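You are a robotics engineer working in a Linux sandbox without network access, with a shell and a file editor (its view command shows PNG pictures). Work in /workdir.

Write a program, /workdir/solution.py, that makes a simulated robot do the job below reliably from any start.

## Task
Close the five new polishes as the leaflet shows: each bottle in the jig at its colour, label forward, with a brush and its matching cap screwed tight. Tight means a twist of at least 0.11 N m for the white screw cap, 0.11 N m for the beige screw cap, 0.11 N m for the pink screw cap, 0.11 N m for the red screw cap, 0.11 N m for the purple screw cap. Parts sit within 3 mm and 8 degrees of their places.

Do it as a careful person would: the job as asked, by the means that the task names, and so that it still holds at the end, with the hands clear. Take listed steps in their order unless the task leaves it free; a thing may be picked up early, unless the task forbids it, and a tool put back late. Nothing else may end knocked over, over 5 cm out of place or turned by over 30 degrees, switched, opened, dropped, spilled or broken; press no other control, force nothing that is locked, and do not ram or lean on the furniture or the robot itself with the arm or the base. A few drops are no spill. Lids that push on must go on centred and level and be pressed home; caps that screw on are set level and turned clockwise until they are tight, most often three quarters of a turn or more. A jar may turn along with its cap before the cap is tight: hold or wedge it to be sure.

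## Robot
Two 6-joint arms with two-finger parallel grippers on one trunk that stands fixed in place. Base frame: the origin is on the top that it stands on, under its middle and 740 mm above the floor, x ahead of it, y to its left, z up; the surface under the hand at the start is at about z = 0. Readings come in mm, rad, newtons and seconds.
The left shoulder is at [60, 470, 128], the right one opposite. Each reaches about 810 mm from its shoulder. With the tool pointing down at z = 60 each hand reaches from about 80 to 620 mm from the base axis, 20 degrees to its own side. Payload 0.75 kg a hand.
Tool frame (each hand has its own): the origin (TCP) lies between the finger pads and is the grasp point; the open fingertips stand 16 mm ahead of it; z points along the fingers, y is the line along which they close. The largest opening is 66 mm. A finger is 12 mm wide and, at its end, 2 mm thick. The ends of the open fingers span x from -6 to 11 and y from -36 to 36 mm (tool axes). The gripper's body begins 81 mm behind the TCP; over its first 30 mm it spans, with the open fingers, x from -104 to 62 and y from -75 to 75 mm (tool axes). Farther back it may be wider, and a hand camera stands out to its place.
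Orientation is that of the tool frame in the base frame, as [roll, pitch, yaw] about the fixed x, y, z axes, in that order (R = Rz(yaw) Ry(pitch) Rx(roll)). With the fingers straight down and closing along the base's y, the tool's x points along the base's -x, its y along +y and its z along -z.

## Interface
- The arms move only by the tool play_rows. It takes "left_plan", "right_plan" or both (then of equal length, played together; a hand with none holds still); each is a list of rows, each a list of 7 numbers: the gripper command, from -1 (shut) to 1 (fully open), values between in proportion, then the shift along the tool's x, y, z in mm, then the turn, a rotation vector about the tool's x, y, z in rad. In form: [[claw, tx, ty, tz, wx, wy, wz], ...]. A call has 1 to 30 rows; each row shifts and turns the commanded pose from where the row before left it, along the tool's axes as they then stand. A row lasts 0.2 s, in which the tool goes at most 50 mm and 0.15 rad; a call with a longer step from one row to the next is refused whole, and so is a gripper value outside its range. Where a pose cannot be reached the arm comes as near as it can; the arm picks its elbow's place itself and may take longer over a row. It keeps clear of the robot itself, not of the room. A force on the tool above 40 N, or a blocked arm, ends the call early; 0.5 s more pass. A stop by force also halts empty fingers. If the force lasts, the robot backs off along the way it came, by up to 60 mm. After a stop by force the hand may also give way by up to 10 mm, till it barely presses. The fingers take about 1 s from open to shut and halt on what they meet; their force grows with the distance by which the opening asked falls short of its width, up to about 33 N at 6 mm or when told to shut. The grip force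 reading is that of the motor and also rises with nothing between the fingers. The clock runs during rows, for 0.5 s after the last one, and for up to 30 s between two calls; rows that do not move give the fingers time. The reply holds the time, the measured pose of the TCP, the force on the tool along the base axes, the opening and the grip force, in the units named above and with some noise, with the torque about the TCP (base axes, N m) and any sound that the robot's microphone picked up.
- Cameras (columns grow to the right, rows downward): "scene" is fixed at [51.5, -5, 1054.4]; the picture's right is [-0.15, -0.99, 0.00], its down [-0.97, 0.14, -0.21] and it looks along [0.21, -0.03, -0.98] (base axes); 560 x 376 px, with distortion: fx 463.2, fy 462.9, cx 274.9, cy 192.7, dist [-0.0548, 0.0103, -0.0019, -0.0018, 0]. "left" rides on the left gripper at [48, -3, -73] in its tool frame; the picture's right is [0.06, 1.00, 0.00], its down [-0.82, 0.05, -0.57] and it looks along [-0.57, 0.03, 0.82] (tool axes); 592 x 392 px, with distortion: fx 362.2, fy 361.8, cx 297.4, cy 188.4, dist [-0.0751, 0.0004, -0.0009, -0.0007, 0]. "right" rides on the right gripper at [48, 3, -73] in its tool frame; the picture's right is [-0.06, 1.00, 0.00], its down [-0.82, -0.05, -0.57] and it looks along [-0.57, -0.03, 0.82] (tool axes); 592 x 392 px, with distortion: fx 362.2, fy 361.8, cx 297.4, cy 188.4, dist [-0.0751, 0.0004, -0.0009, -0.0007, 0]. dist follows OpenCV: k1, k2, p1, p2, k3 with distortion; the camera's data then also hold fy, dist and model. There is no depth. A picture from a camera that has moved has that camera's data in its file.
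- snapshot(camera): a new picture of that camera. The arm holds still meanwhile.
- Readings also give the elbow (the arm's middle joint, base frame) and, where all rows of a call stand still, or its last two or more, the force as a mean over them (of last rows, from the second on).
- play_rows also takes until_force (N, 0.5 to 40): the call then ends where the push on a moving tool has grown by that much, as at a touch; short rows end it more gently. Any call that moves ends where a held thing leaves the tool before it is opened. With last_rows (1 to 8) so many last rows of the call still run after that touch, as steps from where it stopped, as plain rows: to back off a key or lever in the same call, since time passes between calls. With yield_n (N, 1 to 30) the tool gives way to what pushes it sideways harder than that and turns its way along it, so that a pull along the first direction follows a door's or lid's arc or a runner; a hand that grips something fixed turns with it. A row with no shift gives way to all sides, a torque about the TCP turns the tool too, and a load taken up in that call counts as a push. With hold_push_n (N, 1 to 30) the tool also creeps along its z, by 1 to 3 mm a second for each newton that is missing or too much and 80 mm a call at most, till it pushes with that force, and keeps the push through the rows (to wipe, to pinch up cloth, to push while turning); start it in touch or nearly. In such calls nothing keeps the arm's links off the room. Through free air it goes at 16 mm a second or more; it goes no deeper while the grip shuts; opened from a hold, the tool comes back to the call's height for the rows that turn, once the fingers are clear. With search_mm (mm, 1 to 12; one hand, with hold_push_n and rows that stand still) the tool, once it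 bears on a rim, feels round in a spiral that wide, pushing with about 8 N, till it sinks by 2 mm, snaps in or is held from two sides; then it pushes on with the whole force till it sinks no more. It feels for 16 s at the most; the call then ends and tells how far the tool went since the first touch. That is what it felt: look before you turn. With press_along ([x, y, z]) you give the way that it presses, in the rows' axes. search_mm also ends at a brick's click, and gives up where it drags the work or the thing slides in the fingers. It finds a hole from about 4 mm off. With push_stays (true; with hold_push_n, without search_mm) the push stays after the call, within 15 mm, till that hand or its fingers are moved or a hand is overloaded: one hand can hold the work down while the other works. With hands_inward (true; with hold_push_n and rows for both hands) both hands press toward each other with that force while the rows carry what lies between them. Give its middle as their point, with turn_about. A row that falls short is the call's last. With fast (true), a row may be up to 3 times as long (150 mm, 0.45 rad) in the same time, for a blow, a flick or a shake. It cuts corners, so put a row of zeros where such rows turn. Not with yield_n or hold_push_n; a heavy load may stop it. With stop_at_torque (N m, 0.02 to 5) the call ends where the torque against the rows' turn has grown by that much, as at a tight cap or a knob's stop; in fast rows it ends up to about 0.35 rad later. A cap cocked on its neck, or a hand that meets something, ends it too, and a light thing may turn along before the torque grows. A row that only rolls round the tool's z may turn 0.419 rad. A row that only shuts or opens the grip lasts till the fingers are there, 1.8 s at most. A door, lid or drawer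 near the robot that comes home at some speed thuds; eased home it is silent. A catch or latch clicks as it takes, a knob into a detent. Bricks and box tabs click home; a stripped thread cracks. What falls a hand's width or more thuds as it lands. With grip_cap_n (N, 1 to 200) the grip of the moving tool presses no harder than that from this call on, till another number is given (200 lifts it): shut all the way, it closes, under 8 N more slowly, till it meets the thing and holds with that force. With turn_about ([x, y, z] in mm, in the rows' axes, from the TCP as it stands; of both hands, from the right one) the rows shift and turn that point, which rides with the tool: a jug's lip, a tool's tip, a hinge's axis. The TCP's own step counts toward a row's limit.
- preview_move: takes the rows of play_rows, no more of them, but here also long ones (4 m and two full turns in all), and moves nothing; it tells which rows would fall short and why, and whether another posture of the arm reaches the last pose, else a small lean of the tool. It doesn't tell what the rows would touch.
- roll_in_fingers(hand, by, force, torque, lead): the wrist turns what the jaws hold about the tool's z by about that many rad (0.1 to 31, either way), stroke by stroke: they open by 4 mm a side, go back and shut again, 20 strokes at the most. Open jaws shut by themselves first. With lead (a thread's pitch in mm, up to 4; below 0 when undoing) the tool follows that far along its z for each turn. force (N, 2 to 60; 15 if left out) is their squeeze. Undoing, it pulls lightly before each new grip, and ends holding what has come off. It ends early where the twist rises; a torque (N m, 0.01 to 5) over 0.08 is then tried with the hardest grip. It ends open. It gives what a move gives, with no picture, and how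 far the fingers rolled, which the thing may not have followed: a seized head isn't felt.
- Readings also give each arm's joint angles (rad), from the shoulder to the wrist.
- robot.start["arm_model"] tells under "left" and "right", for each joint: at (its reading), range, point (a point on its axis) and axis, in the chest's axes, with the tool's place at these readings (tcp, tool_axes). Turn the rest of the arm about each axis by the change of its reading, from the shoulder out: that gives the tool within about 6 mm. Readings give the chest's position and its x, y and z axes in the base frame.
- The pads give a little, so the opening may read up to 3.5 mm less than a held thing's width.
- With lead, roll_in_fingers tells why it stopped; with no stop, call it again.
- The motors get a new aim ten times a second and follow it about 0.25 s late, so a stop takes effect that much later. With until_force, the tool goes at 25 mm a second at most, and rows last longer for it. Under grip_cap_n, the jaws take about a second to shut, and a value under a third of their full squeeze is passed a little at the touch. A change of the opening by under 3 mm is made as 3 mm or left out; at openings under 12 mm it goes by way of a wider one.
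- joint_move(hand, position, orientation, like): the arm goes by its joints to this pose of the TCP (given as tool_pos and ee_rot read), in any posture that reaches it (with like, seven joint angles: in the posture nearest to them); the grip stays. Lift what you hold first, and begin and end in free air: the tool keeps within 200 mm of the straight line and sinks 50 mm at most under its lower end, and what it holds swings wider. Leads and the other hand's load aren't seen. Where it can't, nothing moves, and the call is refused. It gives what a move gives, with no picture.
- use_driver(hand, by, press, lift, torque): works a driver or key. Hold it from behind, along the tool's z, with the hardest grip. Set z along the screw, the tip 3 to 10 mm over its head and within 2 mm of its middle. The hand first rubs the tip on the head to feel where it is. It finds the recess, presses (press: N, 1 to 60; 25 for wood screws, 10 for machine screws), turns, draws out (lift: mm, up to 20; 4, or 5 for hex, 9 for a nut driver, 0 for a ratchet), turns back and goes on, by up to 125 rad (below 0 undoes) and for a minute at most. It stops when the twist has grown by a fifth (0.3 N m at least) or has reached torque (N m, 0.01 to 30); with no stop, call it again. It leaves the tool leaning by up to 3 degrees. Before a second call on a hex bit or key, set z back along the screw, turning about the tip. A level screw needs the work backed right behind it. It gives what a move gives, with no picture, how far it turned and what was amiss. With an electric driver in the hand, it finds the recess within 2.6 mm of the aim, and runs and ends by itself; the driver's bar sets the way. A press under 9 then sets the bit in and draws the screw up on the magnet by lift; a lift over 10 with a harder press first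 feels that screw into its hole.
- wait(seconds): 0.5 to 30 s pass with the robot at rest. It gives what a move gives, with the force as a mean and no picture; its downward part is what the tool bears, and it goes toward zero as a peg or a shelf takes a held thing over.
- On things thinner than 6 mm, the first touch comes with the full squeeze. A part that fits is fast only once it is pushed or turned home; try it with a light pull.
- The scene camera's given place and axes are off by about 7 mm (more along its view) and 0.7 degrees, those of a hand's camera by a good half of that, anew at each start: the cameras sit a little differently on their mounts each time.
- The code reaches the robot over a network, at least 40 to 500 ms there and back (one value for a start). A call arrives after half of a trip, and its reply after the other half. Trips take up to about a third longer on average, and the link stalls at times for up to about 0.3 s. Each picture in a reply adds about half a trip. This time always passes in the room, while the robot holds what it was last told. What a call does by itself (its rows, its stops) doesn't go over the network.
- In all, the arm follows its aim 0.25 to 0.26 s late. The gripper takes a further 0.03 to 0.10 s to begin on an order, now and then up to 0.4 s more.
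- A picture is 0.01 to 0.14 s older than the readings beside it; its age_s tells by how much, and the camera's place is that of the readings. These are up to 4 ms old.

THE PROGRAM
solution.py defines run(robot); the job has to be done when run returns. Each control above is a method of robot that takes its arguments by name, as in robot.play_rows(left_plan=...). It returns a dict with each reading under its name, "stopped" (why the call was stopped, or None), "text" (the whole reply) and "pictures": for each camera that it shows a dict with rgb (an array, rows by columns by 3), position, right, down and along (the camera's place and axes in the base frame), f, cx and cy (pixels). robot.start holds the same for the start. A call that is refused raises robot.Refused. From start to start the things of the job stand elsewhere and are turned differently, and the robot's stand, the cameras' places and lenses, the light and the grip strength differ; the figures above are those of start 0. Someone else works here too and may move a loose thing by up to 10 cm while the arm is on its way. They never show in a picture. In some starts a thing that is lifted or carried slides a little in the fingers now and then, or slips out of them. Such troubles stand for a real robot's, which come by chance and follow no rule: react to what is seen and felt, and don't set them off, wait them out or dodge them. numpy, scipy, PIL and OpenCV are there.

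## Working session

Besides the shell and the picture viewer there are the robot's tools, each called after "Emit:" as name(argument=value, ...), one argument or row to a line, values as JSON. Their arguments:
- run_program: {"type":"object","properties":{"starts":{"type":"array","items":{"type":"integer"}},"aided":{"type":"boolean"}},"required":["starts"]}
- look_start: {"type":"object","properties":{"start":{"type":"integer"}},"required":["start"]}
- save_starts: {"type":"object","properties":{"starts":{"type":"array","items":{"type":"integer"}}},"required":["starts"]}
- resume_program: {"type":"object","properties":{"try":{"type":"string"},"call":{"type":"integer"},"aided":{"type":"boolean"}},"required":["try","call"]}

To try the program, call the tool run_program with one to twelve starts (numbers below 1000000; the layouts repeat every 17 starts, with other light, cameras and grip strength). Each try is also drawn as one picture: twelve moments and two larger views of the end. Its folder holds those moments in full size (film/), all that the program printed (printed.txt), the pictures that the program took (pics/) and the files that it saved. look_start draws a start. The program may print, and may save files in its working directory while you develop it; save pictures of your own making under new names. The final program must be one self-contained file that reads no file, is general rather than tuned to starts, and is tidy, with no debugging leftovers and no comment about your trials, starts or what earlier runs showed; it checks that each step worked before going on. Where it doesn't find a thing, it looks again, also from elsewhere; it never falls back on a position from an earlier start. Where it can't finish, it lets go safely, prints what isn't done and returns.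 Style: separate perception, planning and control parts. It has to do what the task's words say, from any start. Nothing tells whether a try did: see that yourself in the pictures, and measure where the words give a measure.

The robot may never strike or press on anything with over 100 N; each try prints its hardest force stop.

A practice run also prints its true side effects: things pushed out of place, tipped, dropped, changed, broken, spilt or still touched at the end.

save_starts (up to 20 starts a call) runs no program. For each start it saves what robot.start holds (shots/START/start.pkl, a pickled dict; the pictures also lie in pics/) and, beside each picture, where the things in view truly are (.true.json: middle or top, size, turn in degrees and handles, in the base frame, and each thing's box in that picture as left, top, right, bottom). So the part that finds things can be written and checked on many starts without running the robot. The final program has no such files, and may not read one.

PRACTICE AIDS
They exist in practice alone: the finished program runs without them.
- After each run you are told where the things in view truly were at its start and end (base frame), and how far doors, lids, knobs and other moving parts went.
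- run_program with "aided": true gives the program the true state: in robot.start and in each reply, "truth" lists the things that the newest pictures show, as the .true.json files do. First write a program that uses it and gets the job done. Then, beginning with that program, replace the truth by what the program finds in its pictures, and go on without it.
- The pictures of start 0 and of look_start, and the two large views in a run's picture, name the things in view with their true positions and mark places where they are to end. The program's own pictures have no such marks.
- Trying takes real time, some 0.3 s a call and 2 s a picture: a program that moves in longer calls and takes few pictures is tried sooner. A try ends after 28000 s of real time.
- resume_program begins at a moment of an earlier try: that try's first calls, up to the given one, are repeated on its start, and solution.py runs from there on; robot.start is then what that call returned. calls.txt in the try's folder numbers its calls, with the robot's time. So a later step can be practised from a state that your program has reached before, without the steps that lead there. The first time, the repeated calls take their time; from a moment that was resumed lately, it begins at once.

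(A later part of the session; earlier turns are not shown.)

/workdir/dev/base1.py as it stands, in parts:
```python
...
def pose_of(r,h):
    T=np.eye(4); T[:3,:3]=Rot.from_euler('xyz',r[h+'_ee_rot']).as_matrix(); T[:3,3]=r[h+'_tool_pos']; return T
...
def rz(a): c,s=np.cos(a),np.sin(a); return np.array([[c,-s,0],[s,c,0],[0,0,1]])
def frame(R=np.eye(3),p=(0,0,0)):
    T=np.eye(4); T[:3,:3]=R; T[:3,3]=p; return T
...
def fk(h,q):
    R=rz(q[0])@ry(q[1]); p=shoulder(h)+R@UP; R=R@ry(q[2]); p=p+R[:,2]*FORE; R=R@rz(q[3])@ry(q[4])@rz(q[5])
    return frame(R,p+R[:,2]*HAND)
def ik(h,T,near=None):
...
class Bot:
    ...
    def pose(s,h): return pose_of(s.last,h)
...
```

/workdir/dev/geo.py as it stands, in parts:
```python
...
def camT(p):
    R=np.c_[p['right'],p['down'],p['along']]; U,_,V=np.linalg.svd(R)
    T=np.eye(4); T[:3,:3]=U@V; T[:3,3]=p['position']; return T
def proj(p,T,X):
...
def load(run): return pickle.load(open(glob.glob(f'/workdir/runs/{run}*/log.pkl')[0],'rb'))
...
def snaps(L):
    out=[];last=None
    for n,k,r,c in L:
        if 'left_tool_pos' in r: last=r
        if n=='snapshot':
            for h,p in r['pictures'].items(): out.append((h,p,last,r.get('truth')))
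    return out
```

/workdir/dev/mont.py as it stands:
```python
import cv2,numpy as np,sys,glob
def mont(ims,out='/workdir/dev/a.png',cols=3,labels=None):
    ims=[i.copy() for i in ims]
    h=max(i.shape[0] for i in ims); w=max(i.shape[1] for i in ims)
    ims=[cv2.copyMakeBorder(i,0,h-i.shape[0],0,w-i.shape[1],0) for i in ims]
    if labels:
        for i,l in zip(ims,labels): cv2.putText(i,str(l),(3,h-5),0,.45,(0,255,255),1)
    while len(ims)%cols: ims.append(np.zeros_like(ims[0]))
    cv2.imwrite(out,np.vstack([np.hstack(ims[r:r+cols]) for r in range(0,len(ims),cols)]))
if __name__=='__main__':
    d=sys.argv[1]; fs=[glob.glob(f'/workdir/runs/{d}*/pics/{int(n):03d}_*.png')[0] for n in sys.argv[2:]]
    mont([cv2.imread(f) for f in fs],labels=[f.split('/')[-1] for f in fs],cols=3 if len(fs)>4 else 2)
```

Emit:
run_program(
  starts=[0,5,9],
  aided=true,
)

```text
start 0: the program ran to its end; ended at 333 s after 217 calls; force stops 0; side effects: none; picture: runs/004_start0/film.png
truly, at the start (base frame, mm): capping jig middle [300.0, 0.0, 12.0], turned -90.0 degrees; square white bottle middle [274.0, 268.0, 34.0], turned -90.0 degrees; polish brush middle [353.0, -194.0, 38.0], turned -90.0 degrees; square beige bottle middle [346.0, 206.0, 34.0], turned -90.0 degrees; polish brush middle [353.0, -231.0, 38.0], turned -90.0 degrees; square pink bottle middle [299.0, 327.0, 34.0], turned -11.0 degrees; polish brush middle [353.0, -268.0, 38.0], turned -90.0 degrees; square red bottle middle [322.0, 264.0, 34.0], turned -15.0 degrees; polish brush middle [353.0, -305.0, 38.0], turned -90.0 degrees; square purple bottle middle [274.0, 206.0, 34.0], turned -90.0 degrees; polish brush middle [353.0, -342.0, 38.0], turned -90.0 degrees; white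 screw cap middle [167.0, -364.0, 11.0], turned 11.0 degrees; beige screw cap middle [185.0, -128.0, 11.0], turned 110.0 degrees; pink screw cap middle [354.0, -421.0, 11.0], turned 170.0 degrees; red screw cap middle [166.0, -220.0, 11.0], turned 17.0 degrees; purple screw cap middle [283.0, -280.0, 19.0], turned 10.0 degrees
truly, at the end (base frame, mm): capping jig middle [300.0, 0.0, 12.0], turned -90.0 degrees; square white bottle middle [274.0, 268.0, 34.0], turned -90.0 degrees; polish brush middle [353.0, -194.0, 38.0], turned -90.0 degrees; square beige bottle middle [346.0, 206.0, 34.0], turned -90.0 degrees; polish brush middle [353.0, -231.0, 38.0], turned -90.0 degrees; square pink bottle middle [299.0, 327.0, 34.0], turned -11.0 degrees; polish brush middle [353.0, -268.0, 38.0], turned -90.0 degrees; square red bottle middle [322.0, 264.0, 34.0], turned -15.0 degrees; polish brush middle [353.0, -305.0, 38.0], turned -90.0 degrees; square purple bottle middle [274.0, 206.0, 34.0], turned -90.0 degrees; polish brush middle [353.0, -342.0, 38.0], turned -90.0 degrees; white screw cap middle [167.0, -364.0, 11.0], turned 11.0 degrees; beige screw cap middle [185.0, -128.0, 11.0], turned 110.0 degrees; pink screw cap middle [354.0, -421.0, 11.0], turned 170.0 degrees; red screw cap middle [166.0, -220.0, 11.0], turned 17.0 degrees; purple screw cap middle [283.0, -280.0, 19.0], turned 10.0 degrees
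left 1 66.0 0.0
left 0.4 45.9 0.0
left -0.2 26.1 0.0
left -0.6 12.9 0.0
left -1 0.0 26.1
left -0.4 20.1 0.0
left 0.2 39.9 0.1
left 1 66.0 0.1
axis 0
[[ 0.1  0.2  0.2  1.2  2.6  3.5  4.5  4.8  4.9  5.   5.   5.   4.9  3.8  2.7  1.7  0.3 -1.1 -1.4 -2.8 -2.8 -2.8 -2.8 -2.7]
 [-0.2 -0.3 -0.5 -1.8 -1.1 -1.4 -1.8 -1.9 -1.9 -2.  -2.  -2.  -1.9 -1.6 -1.5 -1.3 -1.5 -1.7 -1.4 -1.9 -2.  -1.9 -1.9 -2. ]
 [-0.1 -0.1  0.4  0.5  0.7  0.6  0.6  0.7  0.7  0.8  0.7  0.6  0.5 -0.4 -1.7 -3.  -3.3 -4.1 -5.2 -5.1 -5.1 -5.1 -5.  -4.8]]
axis 1
[[ 0.6  1.   1.7  1.1  1.2  1.6  1.   1.2  1.2  1.2  1.3  1.3  2.1  2.7  3.1  2.6  3.5  3.1  2.8  3.5  3.6  3.6  3.5  2.6]
 [ 0.3  0.5  2.   3.   3.8  4.9  6.2  7.1  7.3  7.3  7.3  7.   6.   4.6  3.7  2.8  1.6  0.5 -0.4 -1.8 -1.9 -2.  -1.9 -0.3]
 [ 0.2  0.3 -1.1 -2.3 -3.1 -4.  -3.4 -3.7 -3.7 -3.5 -3.3 -3.1 -0.7  1.8  3.   3.6  5.3  5.7  5.9  5.6  5.6  5.6  5.5  2.7]]
axis 2
[[-0.1 -0.1 -0.1 -0.4 -0.6 -0.7 -1.1 -1.1 -0.9 -0.8 -0.8 -0.7 -0.6 -0.2  0.  -0.1  0.  -0.2 -0.2  0.   0.   0.1  0.  -0.1]
 [ 0.1  0.2  0.3  0.8  1.2  1.5  2.1  2.2  2.2  2.1  2.   1.4  1.1  0.6  0.3  0.  -0.1  0.2  0.2 -0.2 -0.2  0.1  0.4  0.5]
 [-0.2 -0.3 -0.2  0.   0.4  0.6  1.   1.4  1.6  1.8  2.   2.   2.1  2.   1.9  0.9  0.7 -0.4 -0.6 -0.7 -0.8 -0.9 -0.8 -0.7]]
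right 1 66.0 0.0
right 0.4 45.9 0.0
right -0.2 26.1 0.1
right -0.6 12.9 0.1
right -1 0.0 26.3
right -0.4 20.1 0.0
right 0.2 39.9 0.0
right 1 66.0 0.1

start 5: the program crashed; ended at 328 s after 217 calls; force stops 0; side effects: none; picture: runs/004_start5/film.png
truly, at the start (base frame, mm): capping jig middle [300.0, 100.0, 12.0], turned -90.0 degrees; square white bottle middle [272.0, 367.0, 34.0], turned -127.0 degrees; polish brush middle [353.0, -94.0, 38.0], turned -90.0 degrees; square beige bottle middle [358.0, 322.0, 34.0], turned 8.0 degrees; polish brush middle [353.0, -131.0, 38.0], turned -90.0 degrees; square pink bottle middle [305.0, 431.0, 34.0], turned 148.0 degrees; polish brush middle [353.0, -168.0, 38.0], turned -90.0 degrees; square red bottle middle [357.0, 372.0, 34.0], turned -93.0 degrees; polish brush middle [353.0, -205.0, 38.0], turned -90.0 degrees; square purple bottle middle [282.0, 314.0, 34.0], turned -93.0 degrees; polish brush middle [353.0, -242.0, 38.0], turned -90.0 degrees; white screw cap middle [178.0, -321.0, 11.0], turned 63.0 degrees; beige screw cap middle [277.0, -99.0, 19.0], turned -46.0 degrees; pink screw cap middle [266.0, -250.0, 19.0], turned -149.0 degrees; red screw cap middle [87.0, -27.0, 11.0], turned -109.0 degrees; purple screw cap middle [266.0, -172.0, 19.0], turned 49.0 degrees
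truly, at the end (base frame, mm): capping jig middle [300.0, 100.0, 12.0], turned -90.0 degrees; square white bottle middle [272.0, 367.0, 34.0], turned -127.0 degrees; polish brush middle [353.0, -94.0, 38.0], turned -90.0 degrees; square beige bottle middle [358.0, 322.0, 34.0], turned 8.0 degrees; square pink bottle middle [305.0, 431.0, 34.0], turned 148.0 degrees; square red bottle middle [357.0, 372.0, 34.0], turned -93.0 degrees; square purple bottle middle [282.0, 314.0, 34.0], turned -93.0 degrees; polish brush middle [353.0, -242.0, 38.0], turned -90.0 degrees; white screw cap middle [178.0, -321.0, 11.0], turned 63.0 degrees; beige screw cap middle [277.0, -99.0, 19.0], turned -46.0 degrees; pink screw cap middle [266.0, -250.0, 19.0], turned -149.0 degrees; red screw cap middle [87.0, -27.0, 11.0], turned -109.0 degrees; purple screw cap middle [266.0, -172.0, 19.0], turned 49.0 degrees; cap board middle [310.0, -168.0, 27.0], turned -90.0 degrees; bottle board middle [322.0, 374.0, 4.0], turned -93.0 degrees; polish batch leaflet middle [563.0, 86.0, 133.0], turned -98.0 degrees
left 1 65.9 0.1
left 0.4 46.1 0.0
left -0.2 26.0 0.1
left -0.6 13.0 0.0
left -1 0.0 22.8
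left -0.4 20.0 0.0
left 0.2 40.0 0.1
left 1 65.9 0.1
axis 0
[[ 0.6  1.1  2.2  4.   4.8  5.3  7.8  8.7  9.2  9.2  8.7  8.1  6.5  6.4  5.1  3.9  2.6  1.2  0.3 -0.1 -0.6 -0.6 -0.2  0.1]
 [-0.7 -0.6 -0.5  0.3  0.  -0.2  0.3  0.9  0.1  0.1 -0.3 -0.7 -1.7 -1.7 -1.7 -1.3 -1.1 -0.4 -0.9 -0.4 -0.8 -0.8 -0.5 -0.3]
 [ 0.1  0.2  0.4  0.6  0.8  0.8  1.4  0.7  0.7  0.7  0.6  0.5  0.7  0.6  0.  -1.  -1.9 -4.  -3.8 -4.2 -4.1 -4.  -3.9 -4.1]]
axis 1
[[ 1.1  1.3  1.3  0.8  1.3  0.6  1.4  1.2  1.2  1.2  1.3  1.9  1.5  1.7  1.7  1.6  1.6  2.   2.4  2.4  2.5  2.5  2.4  2.2]
 [ 0.4  0.6  0.7  1.5  2.7  4.1  5.3  6.4  6.5  6.4  6.4  5.6  5.1  4.3  2.7  1.8  1.5 -0.3 -2.2 -2.4 -2.5 -2.5 -2.5 -2.2]
 [ 0.2  0.2  0.3 -0.1 -0.9 -1.4 -1.4 -1.2 -1.1 -1.  -0.8  0.   0.2  1.1  2.   2.8  3.6  4.4  4.5  4.6  4.6  4.6  4.5  4.2]]
axis 2
[[ 0.  -0.1 -0.6 -1.  -1.2 -1.6 -1.8 -1.8 -1.4 -1.4 -1.2 -0.9 -0.7 -0.1  0.2  0.2 -0.1 -0.3 -0.3 -0.3 -0.3 -0.4 -0.6 -0.9]
 [ 0.2  0.3  1.1  1.7  2.   2.3  2.5  2.6  2.3  2.2  2.   1.5  1.2  0.7  0.3  0.4  0.4  0.6  0.7  0.8  0.9  1.   1.3  1.5]
 [-0.1 -0.2 -0.3  0.1  0.2  0.2  0.4  1.2  1.7  1.8  2.   2.   2.   1.9  1.7  1.6  0.6 -0.2 -0.7 -1.5 -1.6 -1.7 -1.8 -1.6]]
right 1 65.9 0.1
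right 0.4 46.1 0.0
right -0.2 26.0 0.1
right -0.6 13.0 0.1
right -1 0.0 22.7
right -0.4 20.0 0.0
right 0.2 40.0 0.0
right 1 65.9 0.1
Traceback (most recent call last):
  File "solution.py", line 96, in run
    T=tool(c+[0,sg*30,80],0,0); b.move(h,T,hold=2)
                                ~~~~~~^^^^^^^^^^^^
  File "solution.py", line 54, in move
    Rs=[fk(h,qa+(qb-qa)*t)[:3,:3] for t in np.linspace(0,1,21)]
                 ~~^~~
TypeError: unsupported operand type(s) for -: 'NoneType' and 'float'

start 9: the program ran to its end; ended at 303 s after 219 calls; force stops 0; side effects: none; picture: runs/004_start9/film.png
truly, at the start (base frame, mm): capping jig middle [324.0, -8.0, 12.0], turned 116.0 degrees; square white bottle middle [274.0, 268.0, 34.0], turned -90.0 degrees; polish brush middle [353.0, -194.0, 38.0], turned -90.0 degrees; square beige bottle middle [346.0, 206.0, 34.0], turned -90.0 degrees; polish brush middle [353.0, -231.0, 38.0], turned -90.0 degrees; square pink bottle middle [274.0, 330.0, 34.0], turned -90.0 degrees; polish brush middle [353.0, -268.0, 38.0], turned -90.0 degrees; square red bottle middle [343.0, 286.0, 34.0], turned -141.0 degrees; polish brush middle [353.0, -305.0, 38.0], turned -90.0 degrees; square purple bottle middle [274.0, 206.0, 34.0], turned -90.0 degrees; polish brush middle [353.0, -342.0, 38.0], turned -90.0 degrees; white screw cap middle [180.0, -401.0, 11.0], turned -141.0 degrees; beige screw cap middle [130.0, -178.0, 11.0], turned -83.0 degrees; pink screw cap middle [314.0, -422.0, 11.0], turned 93.0 degrees; red screw cap middle [211.0, -246.0, 15.0], turned 148.0 degrees; purple screw cap middle [267.0, -287.0, 19.0], turned 15.0 degrees
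truly, at the end (base frame, mm): capping jig middle [324.0, -8.0, 12.0], turned 116.0 degrees; square white bottle middle [274.0, 268.0, 34.0], turned -90.0 degrees; polish brush middle [353.0, -194.0, 38.0], turned -90.0 degrees; square beige bottle middle [346.0, 206.0, 34.0], turned -90.0 degrees; polish brush middle [353.0, -231.0, 38.0], turned -90.0 degrees; square pink bottle middle [274.0, 330.0, 34.0], turned -90.0 degrees; polish brush middle [353.0, -268.0, 38.0], turned -90.0 degrees; square red bottle middle [343.0, 286.0, 34.0], turned -141.0 degrees; polish brush middle [353.0, -305.0, 38.0], turned -90.0 degrees; square purple bottle middle [274.0, 206.0, 34.0], turned -90.0 degrees; polish brush middle [353.0, -342.0, 38.0], turned -90.0 degrees; white screw cap middle [180.0, -401.0, 11.0], turned -141.0 degrees; beige screw cap middle [130.0, -178.0, 11.0], turned -83.0 degrees; pink screw cap middle [314.0, -422.0, 11.0], turned 93.0 degrees; red screw cap middle [211.0, -246.0, 15.0], turned 148.0 degrees; purple screw cap middle [267.0, -287.0, 19.0], turned 15.0 degrees
left 1 65.9 0.1
left 0.4 46.1 0.1
left -0.2 26.0 0.0
left -0.6 13.0 0.2
left -1 0.0 25.6
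left -0.4 20.0 0.1
left 0.2 40.0 0.1
left 1 65.9 0.0
axis 0
[[ 0.2  1.8  3.4  3.7  5.2  5.4  6.9  8.5  8.7  8.8  8.7  8.5  7.3  5.9  4.5  4.   2.7  0.8  0.2 -0.7 -0.8 -0.8 -0.8  0. ]
 [-0.3 -0.1  0.5  0.3 -0.1 -0.4  0.1  0.3  0.  -0.1 -0.1  0.1 -0.1  0.1 -0.9 -0.4 -0.6 -1.6 -1.5 -1.3 -1.2 -1.2 -1.2 -0.9]
 [-0.4 -0.5 -0.6 -0.2 -0.6  0.   0.   0.1 -0.2 -0.2 -0.3 -0.6 -2.2 -3.7 -4.  -4.9 -5.5 -5.6 -6.5 -7.1 -7.1 -7.  -6.8 -6.5]]
axis 1
[[ 0.6  0.6  0.8  1.   1.4  1.2  1.7  1.7  1.7  1.7  2.1  1.6  1.9  1.7  2.3  2.2  2.2  2.3  2.3  2.7  2.5  2.6  1.8  1.5]
 [ 0.4  0.4  1.2  2.4  4.   5.4  6.6  7.8  7.8  7.7  7.4  6.   5.6  4.7  2.9  1.7  0.7 -0.2 -0.3 -2.2 -2.5 -2.7 -1.6 -1.1]
 [-0.2 -0.1 -1.9 -3.1 -4.6 -4.5 -3.6 -3.6 -3.5 -3.2 -1.5 -0.1  1.5  2.8  6.3  6.7  6.   6.4  6.5  7.7  7.8  7.7  5.   2.9]]
axis 2
[[ 0.  -0.2 -1.1 -1.  -1.1 -1.1 -1.1 -1.2 -1.1 -1.  -0.5 -0.3 -0.1  0.1  0.1  0.3  0.1  0.2  0.5  0.2  0.2  0.1 -0.1 -0.4]
 [ 0.1  0.5  1.7  1.6  1.8  2.   1.9  2.1  2.   1.7  1.4  0.9  0.5  0.4  0.3  0.1  0.1  0.   0.   0.   0.1  0.1  0.5  1.1]
 [-0.1  0.   0.3  0.6  0.8  2.   2.2  3.2  3.5  3.6  3.7  3.9  3.9  2.4  2.   1.6  1.1  0.9  0.3 -1.  -1.1 -1.2 -1.2 -1.1]]
right 1 65.9 0.0
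right 0.4 46.1 0.0
right -0.2 26.0 0.0
right -0.6 13.0 0.1
right -1 0.0 26.0
right -0.4 20.0 0.1
right 0.2 40.0 0.0
right 1 65.9 0.1
```

```bash
cd /workdir/dev; python3 -c "import matplotlib" ; cat > plot.py <<'EOF'
import numpy as np, cv2
COL=[(200,0,0),(0,0,220),(0,150,0),(0,140,220),(160,0,160),(120,120,0),(0,0,0)]
def plot(series,title='',w=520,h=260,lines=False):
    im=np.full((h,w,3),255,np.uint8)
    xs=np.concatenate([np.asarray(s[0],float) for s in series]); ys=np.concatenate([np.asarray(s[1],float) for s in series])
    x0,x1,y0,y1=np.nanmin(xs),np.nanmax(xs)+1e-9,np.nanmin(ys),np.nanmax(ys)+1e-9
    X=lambda x:int(50+(x-x0)/(x1-x0)*(w-60)); Y=lambda y:int(h-20-(y-y0)/(y1-y0)*(h-40))
    if y0<0<y1: cv2.line(im,(50,Y(0)),(w,Y(0)),(200,200,200))
    if x0<0<x1: cv2.line(im,(X(0),0),(X(0),h),(200,200,200))
    for s,c in zip(series,COL*5):
        P=[(X(x),Y(y)) for x,y in zip(*s[:2]) if np.isfinite(x+y)]
        for p in P: cv2.circle(im,p,2,c,-1)
        if lines: cv2.polylines(im,[np.array(P)],False,c)
    for t,p in((f'{y1:.3g}',(0,24)),(f'{y0:.3g}',(0,h-20)),(f'{x0:.3g}',(45,h-4)),(f'{x1:.3g}',(w-45,h-4)),(title,(100,12))): cv2.putText(im,t,p,0,.42,(0,0,0))
    return im
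EOF
cat > t3.py <<'EOF'
from base1 import *
from geo import load
from plot import plot
from mont import mont
def jac(h,q):
    T=fk(h,q); J=np.zeros((6,6))
    for i in range(6):
        d=np.zeros(6); d[i]=1e-5; U=fk(h,q+d)
        J[:3,i]=(U[:3,3]-T[:3,3])/1e-5/1000; J[3:,i]=Rot.from_matrix(U[:3,:3]@T[:3,:3].T).as_rotvec()/1e-5
    return J
ims=[[] for _ in range(6)]
for run in('004_start0','004_start5','004_start9'):
    L=load(run); h='left'; C=pose_of(L[0][2],h); D=[]
    for n,k,r,_ in L[1:]:
        if n=='play_rows' and h+'_plan' in k:
            for row in k[h+'_plan']: C=C@frame(Rot.from_rotvec(row[4:]).as_matrix(),row[1:4])
            qc=ik(h,C); q=ik(h,pose_of(r,h))
            if qc is None or q is None: continue
            tau=jac(h,q).T@np.r_[r[h+'_force'],r[h+'_moment']]
            D.append(np.r_[qc-q,tau])
    D=np.array(D)
    for i in range(6): ims[i].append(plot([(D[:-73,i]*1000,D[:-73,6+i]),(D[-73:,i]*1000,D[-73:,6+i])],f'{run} j{i} lag mrad vs tau',h=200))
mont(sum(ims,[]),cols=3)
EOF
python3 t3.py
```

```text
Traceback (most recent call last):
  File "<string>", line 1, in <module>
    import matplotlib
ModuleNotFoundError: No module named 'matplotlib'
```

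View /workdir/dev/a.png

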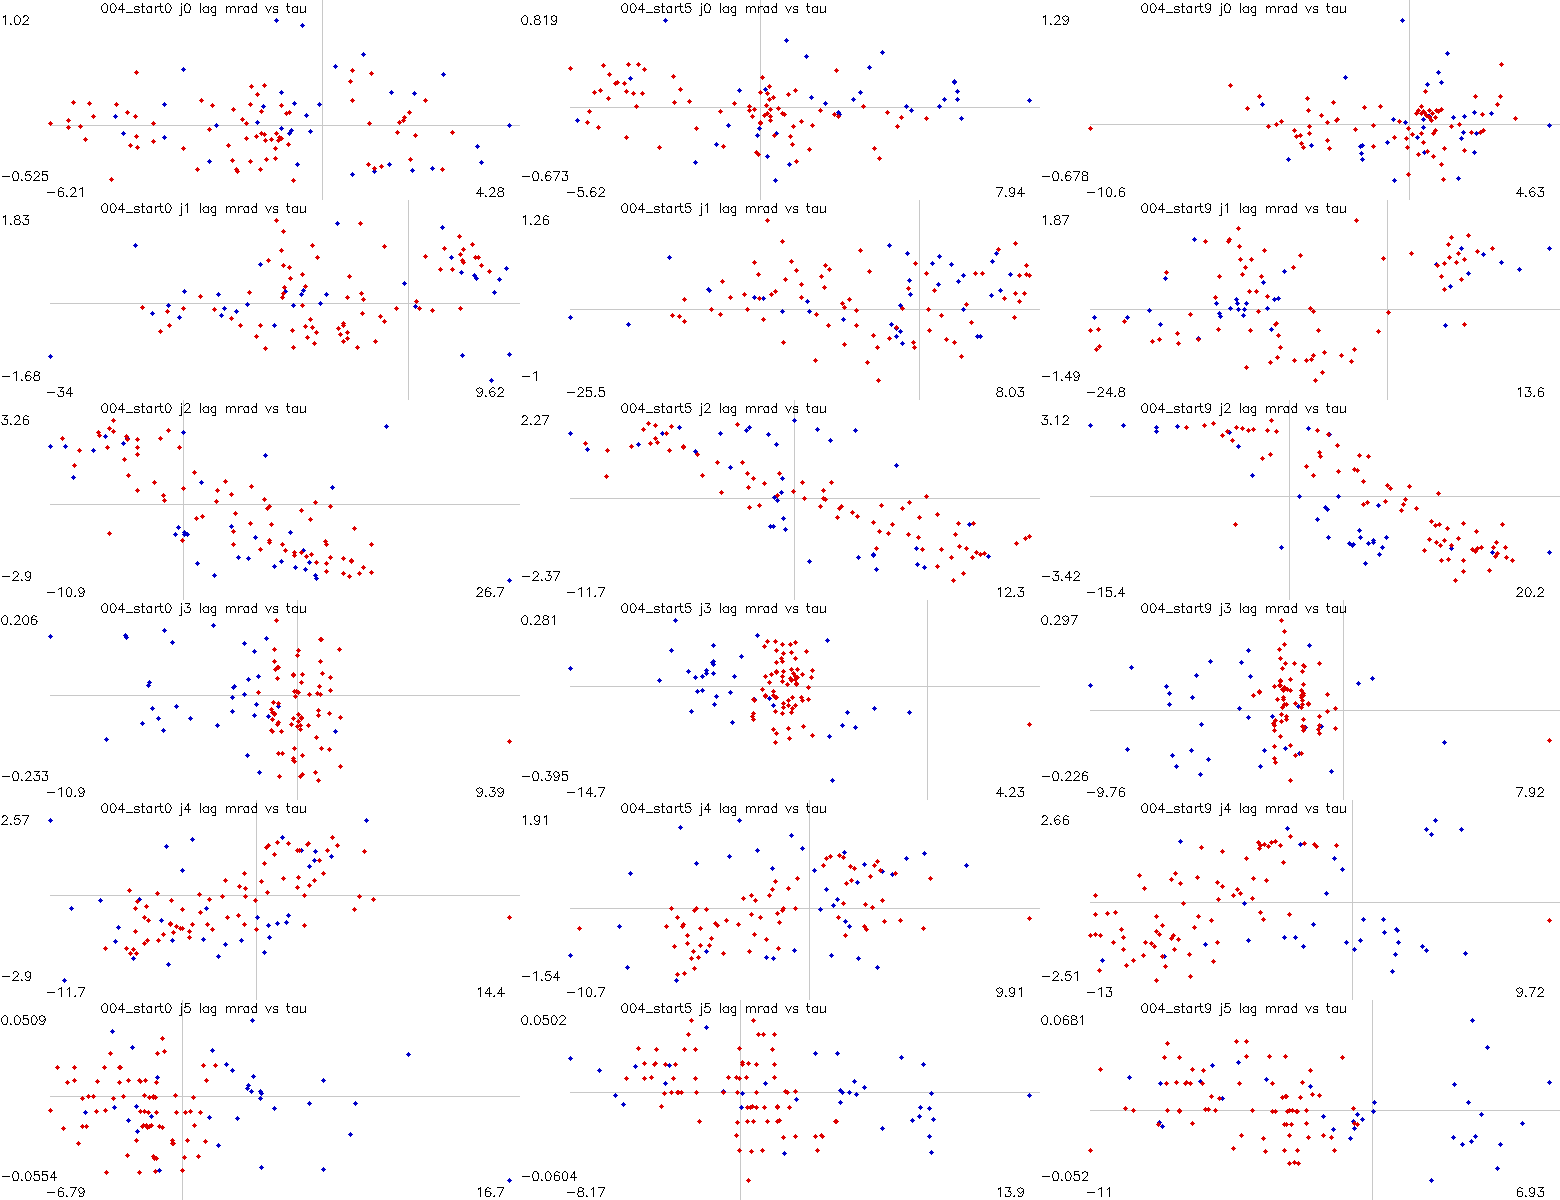

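```bash
cd /workdir/dev; cat > t3.py <<'EOF'
from base1 import *
from geo import load
from plot import plot
from mont import mont
ims=[[] for _ in range(4)]
for run in('004_start0','004_start5','004_start9'):
    L=load(run); h='left'; C=pose_of(L[0][2],h); D=[]
    for n,k,r,_ in L[1:]:
        if n=='play_rows' and h+'_plan' in k:
            for row in k[h+'_plan']: C=C@frame(Rot.from_rotvec(row[4:]).as_matrix(),row[1:4])
            qc=ik(h,C); q=ik(h,pose_of(r,h))
            if qc is None or q is None: continue
            D.append(np.r_[qc,q])
    D=np.array(D)[-74:-1]; D=(D-D[0])*1000
    for n,i in enumerate((0,1,2,4)): ims[n].append(plot([(range(len(D)),D[:,i]),(range(len(D)),D[:,6+i])],f'{run} j{i} cmd, meas',h=220,lines=True))
mont(sum(ims,[]),cols=3)
EOF
python3 t3.py
```

```text
(no output)
```

View /workdir/dev/a.png

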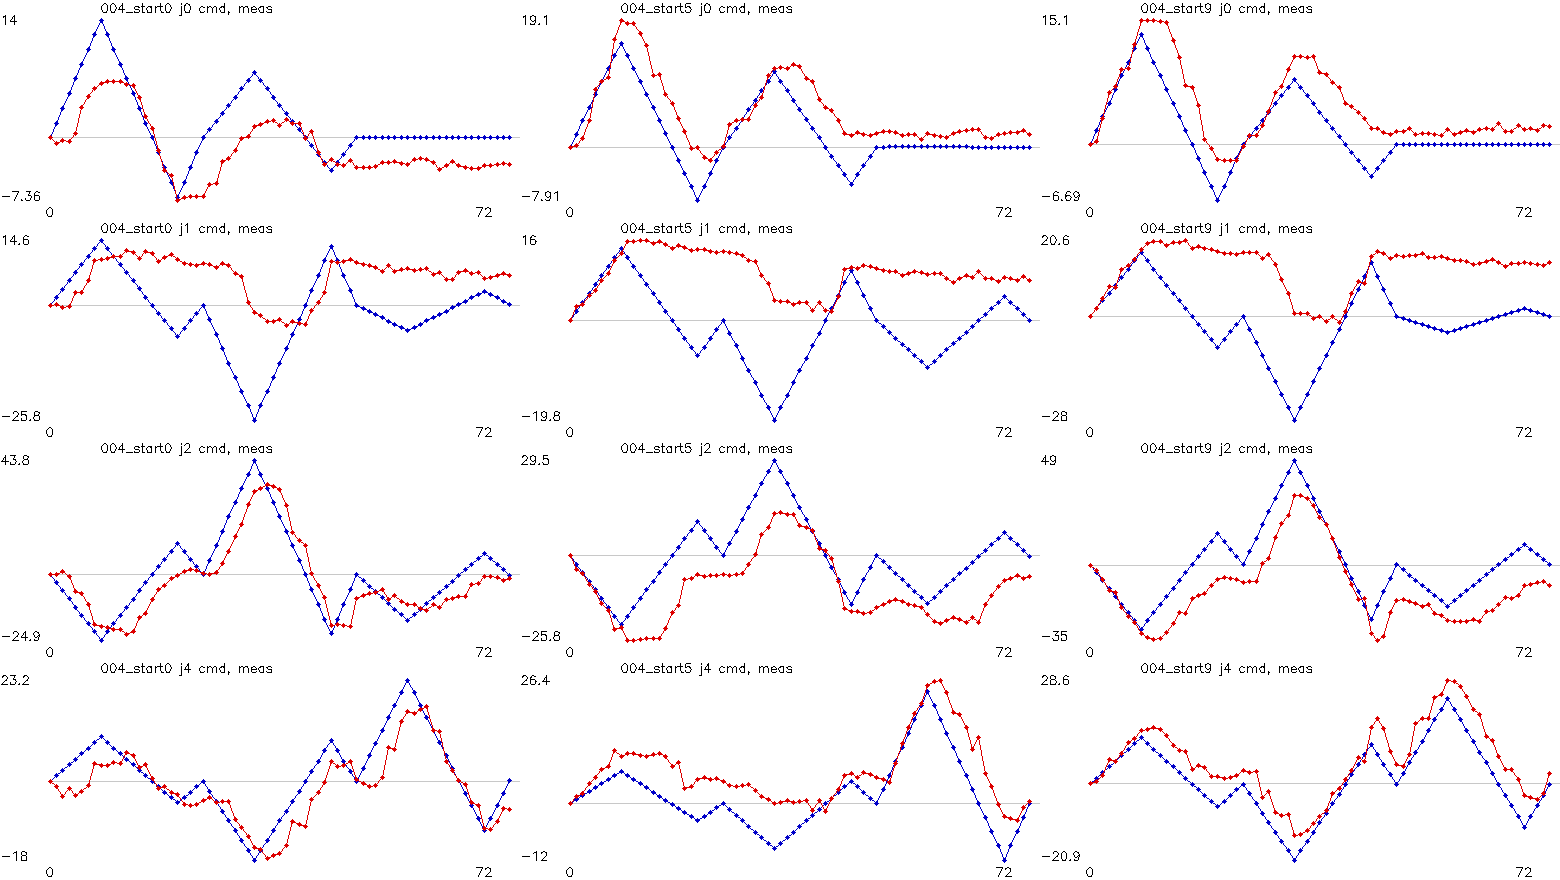

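```bash
cd /workdir/dev; cat > t4.py <<'EOF'
from geo import *
from mont import mont
S=snaps(load('004_start0')); S5=snaps(load('004_start5')); S9=snaps(load('004_start9'))
ims=[S[i][1]['rgb'][...,::-1] for i in (0,1,2,3,4)]+[S5[4][1]['rgb'][...,::-1]]+[S9[i][1]['rgb'][...,::-1] for i in (30,32,34)]
mont([(255*(i/255.)**.6).astype(np.uint8) for i in ims],cols=3)
EOF
python3 t4.py
```

```text
(no output)
```

View /workdir/dev/a.png

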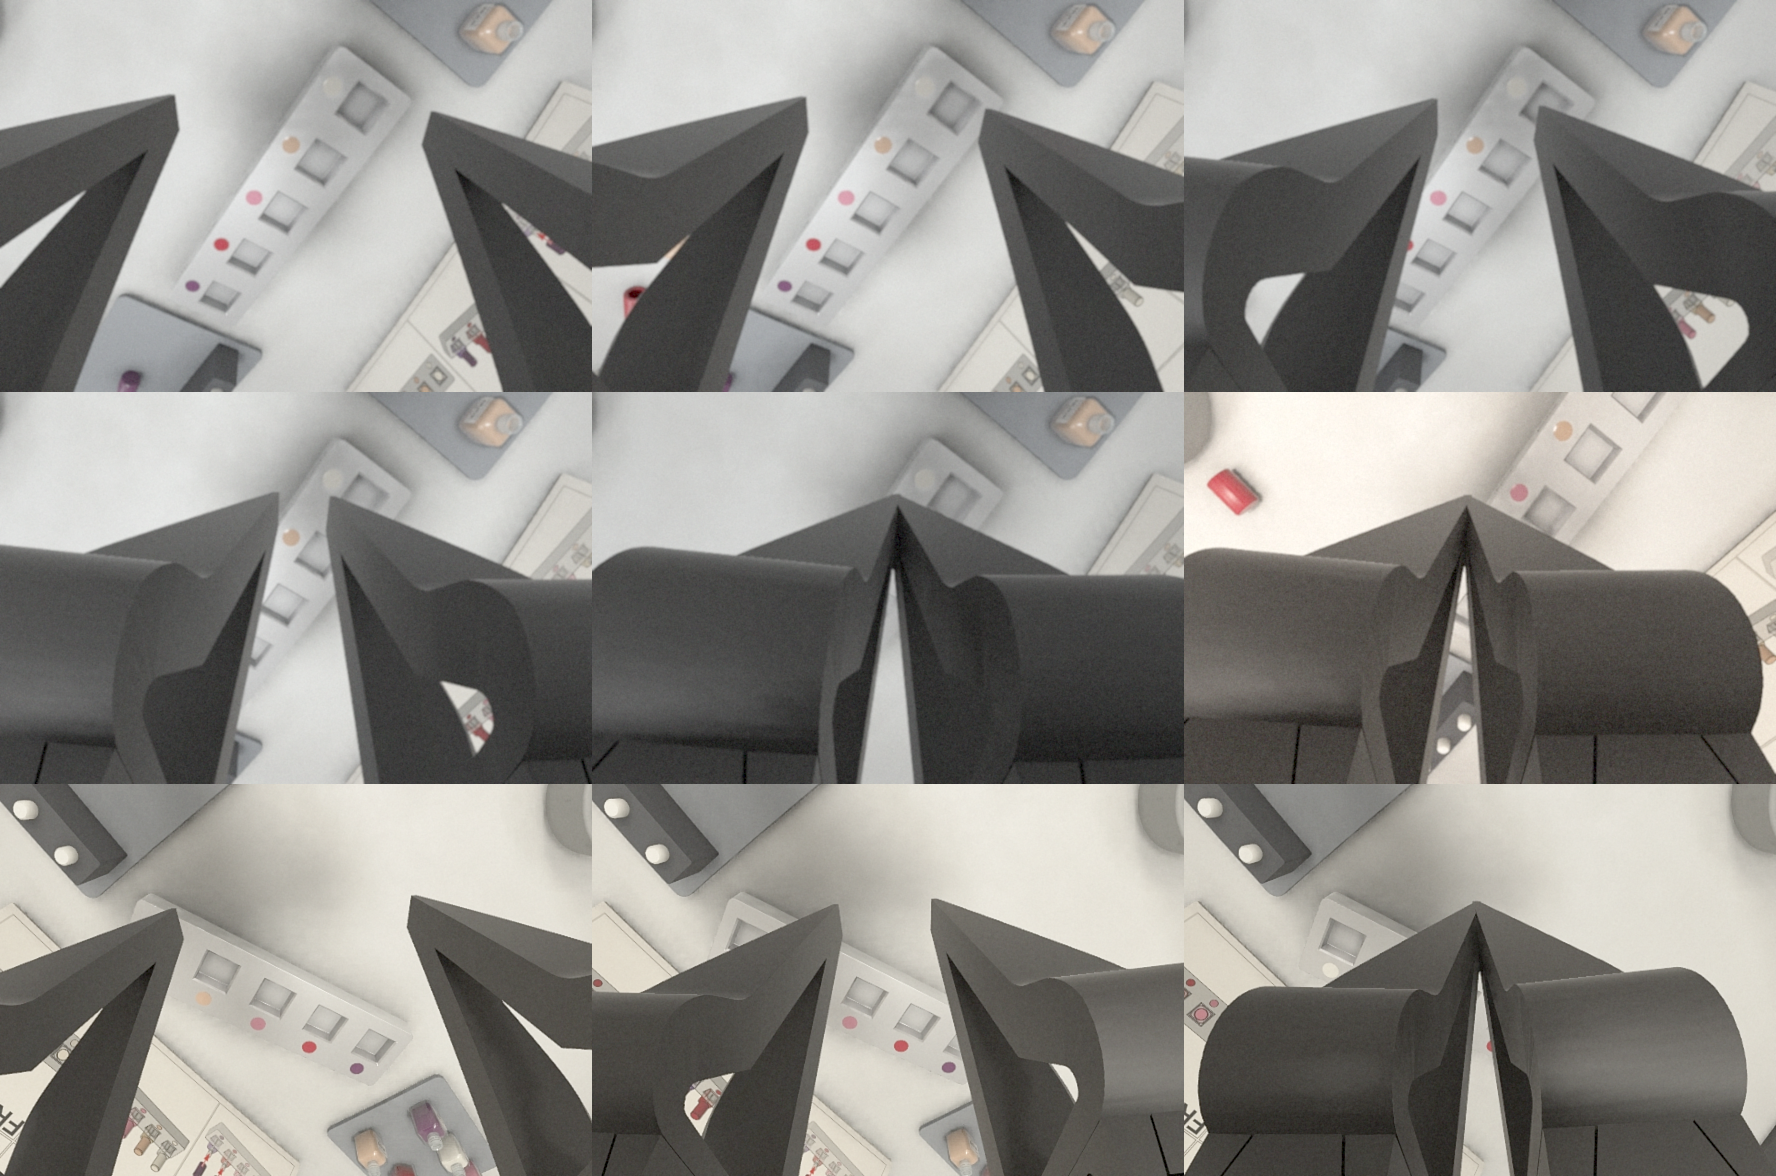

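```bash
cd /workdir/dev; cat > eng.py <<'EOF'
import numpy as np, cv2
from scipy.spatial.transform import Rotation as Rot
from base1 import frame, rx, ry, rz
def apply(T,P): return P@T[:3,:3].T+T[:3,3]
def nudge(T,x): return frame(Rot.from_rotvec(x[3:]).as_matrix()@T[:3,:3],T[:3,3]+x[:3])
def gap(T,T0): return np.r_[T[:3,3]-T0[:3,3],Rot.from_matrix(T[:3,:3]@T0[:3,:3].T).as_rotvec()]
class View:
    def __init__(s,p,pose=None):
        s.p=p; s.rgb=p['rgb']; s.lab=cv2.cvtColor(cv2.GaussianBlur(s.rgb.astype(np.float32)/255,(0,0),.6),cv2.COLOR_RGB2Lab)
        U,_,V=np.linalg.svd(np.c_[p['right'],p['down'],p['along']]); s.given=frame(U@V,p['position'])
        s.pose=s.given if pose is None else pose
        s.free=np.ones(s.rgb.shape[:2],np.uint8)
    def project(s,X):
        p=s.p; c=(X-s.pose[:3,3])@s.pose[:3,:3]; z=np.maximum(c[...,2],1); x=np.clip(c[...,0]/z,-1.5,1.5); y=np.clip(c[...,1]/z,-1.5,1.5)
        k1,k2,p1,p2,k3=p['dist']; r=np.minimum(x*x+y*y,2); d=1+k1*r+k2*r*r+k3*r**3
        return np.stack([p['f']*(x*d+2*p1*x*y+p2*(r+2*x*x))+p['cx'],p['fy']*(y*d+p1*(r+2*y*y)+2*p2*x*y)+p['cy']],-1)
    def rays(s,uv):
        p=s.p; K=np.array([[p['f'],0,p['cx']],[0,p['fy'],p['cy']],[0,0,1]])
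        n=cv2.undistortPoints(np.asarray(uv,float).reshape(-1,1,2),K,np.asarray(p['dist'],float)).reshape(-1,2)
        return np.c_[n,np.ones(len(n))]@s.pose[:3,:3].T
    def sample(s,im,uv,mode=cv2.INTER_LINEAR):
        sh=uv.shape[:-1]; m=uv.reshape(sh[0],-1,2).astype(np.float32)
        return cv2.remap(im,m,None,mode).reshape(sh+im.shape[2:])
    def edges(s,uv,t,reach):
        n=np.c_[-t[:,1],t[:,0]]; d=np.arange(-reach-1,reach+1.01,.5)
        G=uv[:,None,None]+d[None,:,None,None]*n[:,None,None]+np.array([-2,0,2.])[None,None,:,None]*t[:,None,None]
        prof=s.sample(s.lab,G).mean(2); ok=s.sample(s.free,G,cv2.INTER_NEAREST).min(2)>0
        g=np.linalg.norm((prof[:,2:]-prof[:,:-2])*[1,1.3,1.3],axis=2)
        a,b,c=g[:,:-2],g[:,1:-1],g[:,2:]
        pk=(b>a)&(b>=c)&ok[:,:-4]&ok[:,4:]
        off=d[2:-2]+.25*(a-c)/np.minimum(a-2*b+c,-1e-6)
        return n,off,np.where(pk,b*b/(b*b+2.5**2),0)**2,ok[:,len(d)//2]
def targets(v,P,D,sig):
    uv=v.project(P); t=v.project(P+D*.1)-uv; t/=np.linalg.norm(t,axis=1,keepdims=True)+1e-9
    n,off,L,ok=v.edges(uv,t,np.ceil(2.5*sig+1))
    w=L*np.exp(-.5*np.minimum((off/sig)**2,50))*ok[:,None]; W=w.sum(1)
    return uv,n,(w*off).sum(1)/(W+1e-9),W/(W+.15),ok
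def fit(v,outline,T0,sigma,scales=(8,6,4,3,2,1.5,1,1),iters=3):
    T=T0; prior=np.diag(1/np.asarray(sigma,float)**2)
    for sig in scales:
        for _ in range(iters):
            P,D=outline(apply(np.linalg.inv(T),v.pose[:3,3])); P=apply(T,P); D=D@T[:3,:3].T
            uv,n,d,w,ok=targets(v,P,D,sig)
            g=np.stack([((v.project(P+e*.05)-uv)*n).sum(1)/.05 for e in np.eye(3)],1)
            J=np.c_[g,np.cross(P-T[:3,3],g)]
            H=(J.T*w)@J/(2*sig)**2
            T=nudge(T,np.linalg.solve(H+prior,(J.T*w)@d/(2*sig)**2-prior@gap(T,T0)))
    return T,H,w[ok].mean() if ok.any() else 0,ok.sum()
def seg(a,b,step=2.5,trim=1.):
    a,b=np.array(a,float),np.array(b,float); l=np.linalg.norm(b-a); d=(b-a)/l
    t=np.linspace(trim,l-trim,max(2,int(l/step)))
    return np.c_[a+t[:,None]*d,np.tile(d,(len(t),1))]
def ring(c,r,n=24,a0=0,a1=2*np.pi):
    a=a0+(np.arange(n)+.5)/n*(a1-a0); z=0*a
    return np.c_[np.array(c)+r*np.c_[np.cos(a),np.sin(a),z],-np.sin(a),np.cos(a),z]
def rect(c,hx,hy,step=2.5,trim=1.5):
    K=[np.array(c)+[sx*hx,sy*hy,0] for sx,sy in((-1,-1),(1,-1),(1,1),(-1,1))]
    return np.vstack([seg(K[i],K[(i+1)%4],step,trim) for i in range(4)])
def draw(v,P,scale=1,im=None,col=(0,255,0)):
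    if im is None: im=cv2.resize(v.rgb[...,::-1],None,fx=scale,fy=scale,interpolation=cv2.INTER_CUBIC)
    for u in v.project(P):
        cv2.circle(im,tuple(np.round((u+.5)*scale-.5).astype(int)),1 if scale>2 else 0,col,-1)
    return im
def dark_mask(v):
    m=(v.lab[...,0]<.45*np.percentile(v.lab[...,0],85)).astype(np.uint8); m=cv2.morphologyEx(m,cv2.MORPH_OPEN,np.ones((5,5)))
    n,l=cv2.connectedComponents(m); ids=[l[385,30],l[385,560]]
    v.free=1-cv2.dilate((np.isin(l,ids)&(m>0)).astype(np.uint8),np.ones((9,9)))
EOF
cat > t5.py <<'EOF'
from geo import load,snaps,least_squares
from eng import *
from mont import mont
import pickle
np.set_printoptions(precision=2,suppress=True,linewidth=170)
def jig(g):
    pitch,py,ho,hi,zi,dy,dr,dz,hx,hy=g
    E=[rect([0,0,24],hx,hy,4,6)]
    for i in range(5):
        x=(i-2)*pitch
        E+=[rect([x,py,24],ho,ho),ring([x,dy,24+dz],dr)]
    E=np.vstack(E); return E[:,:3],E[:,3:]
g0=[54,6,16,14.5,22.5,-22,7,.3,135,36]
out=[];ims=[]
for run in('004_start0','004_start5','004_start9'):
    L=load(run); S=snaps(L); J=L[0][2]['truth'][0]; TJ=frame(rz(np.radians(J['yaw'])),[*J['centre'][:2],0])
    P,D=jig(g0)
    for i,(h,p,last,_) in enumerate(S):
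        if last[h+'_opening']<60: continue
        v=View(p); dark_mask(v); best=None
        gm=np.hypot(cv2.Sobel(v.lab,cv2.CV_32F,1,0),cv2.Sobel(v.lab,cv2.CV_32F,0,1)).sum(2); gm=gm/(gm+40)*v.free; gm=cv2.GaussianBlur(gm,(0,0),3)-cv2.GaussianBlur(gm,(0,0),9)
        C=[nudge(TJ,np.array([x,y,z,0,0,a])) for x in range(-24,25,4) for y in range(-24,25,4) for z in(-10,0,10) for a in(-.06,-.03,0,.03,.06)]
        sc=v.sample(gm,v.project(np.array([apply(T,P[::3]) for T in C]))).sum(1)
        for k in np.argsort(-sc)[:3]:
            r=fit(v,lambda e:(P,D),C[k],[20,20,20,.1,.1,.1],(5,4,3,2,1.5,1))
            if best is None or r[2]>best[2]: best=r
        T,H,q,n=best
        out.append(dict(run=run,h=h,i=i,T=T,H=H,q=q,n=n,TJ=TJ,cam=v.given,p=p,last=last,free=v.free))
        if run=='004_start0' and i in(8,9,10,12,40,41): ims.append(draw(v,apply(T,P)))
    print(run,np.array([o['q'] for o in out if o['run']==run]))
pickle.dump(out,open('jigfits.pkl','wb'))
mont(ims)
EOF
time python3 t5.py
```

```text
004_start0 [0.67 0.69 0.67 0.77 0.69 0.75 0.77 0.56 0.71 0.61 0.71 0.7  0.66 0.66 0.7  0.73 0.74 0.63 0.59 0.6  0.73 0.7  0.8  0.73 0.74 0.74 0.78 0.7  0.76 0.78 0.7  0.7  0.79
 0.73 0.72 0.76 0.72 0.7  0.79 0.76 0.77 0.72 0.74 0.73 0.68 0.8  0.69 0.79]
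004_start5 [0.74 0.74 0.71 0.6  0.78 0.75 0.77 0.8  0.65 0.82 0.78 0.81 0.77 0.78 0.72 0.72 0.8  0.74 0.76 0.8  0.78 0.8  0.77 0.68 0.77 0.78 0.79 0.72 0.83 0.81 0.8  0.76 0.77
 0.82 0.79 0.81 0.78 0.78 0.8  0.8  0.79 0.77 0.78 0.82 0.76 0.83 0.78 0.81]
004_start9 [0.76 0.75 0.8  0.68 0.81 0.75 0.78 0.77 0.75 0.8  0.82 0.72 0.72 0.77 0.73 0.77 0.79 0.76 0.77 0.72 0.74 0.71 0.74 0.72 0.73 0.7  0.72 0.74 0.73 0.74 0.78 0.73 0.78
 0.72 0.78 0.78 0.74 0.79 0.81 0.78 0.81 0.82 0.72 0.69 0.68 0.79 0.74 0.75]
real	0m43.728s
user	0m42.713s
sys	0m1.472s
```

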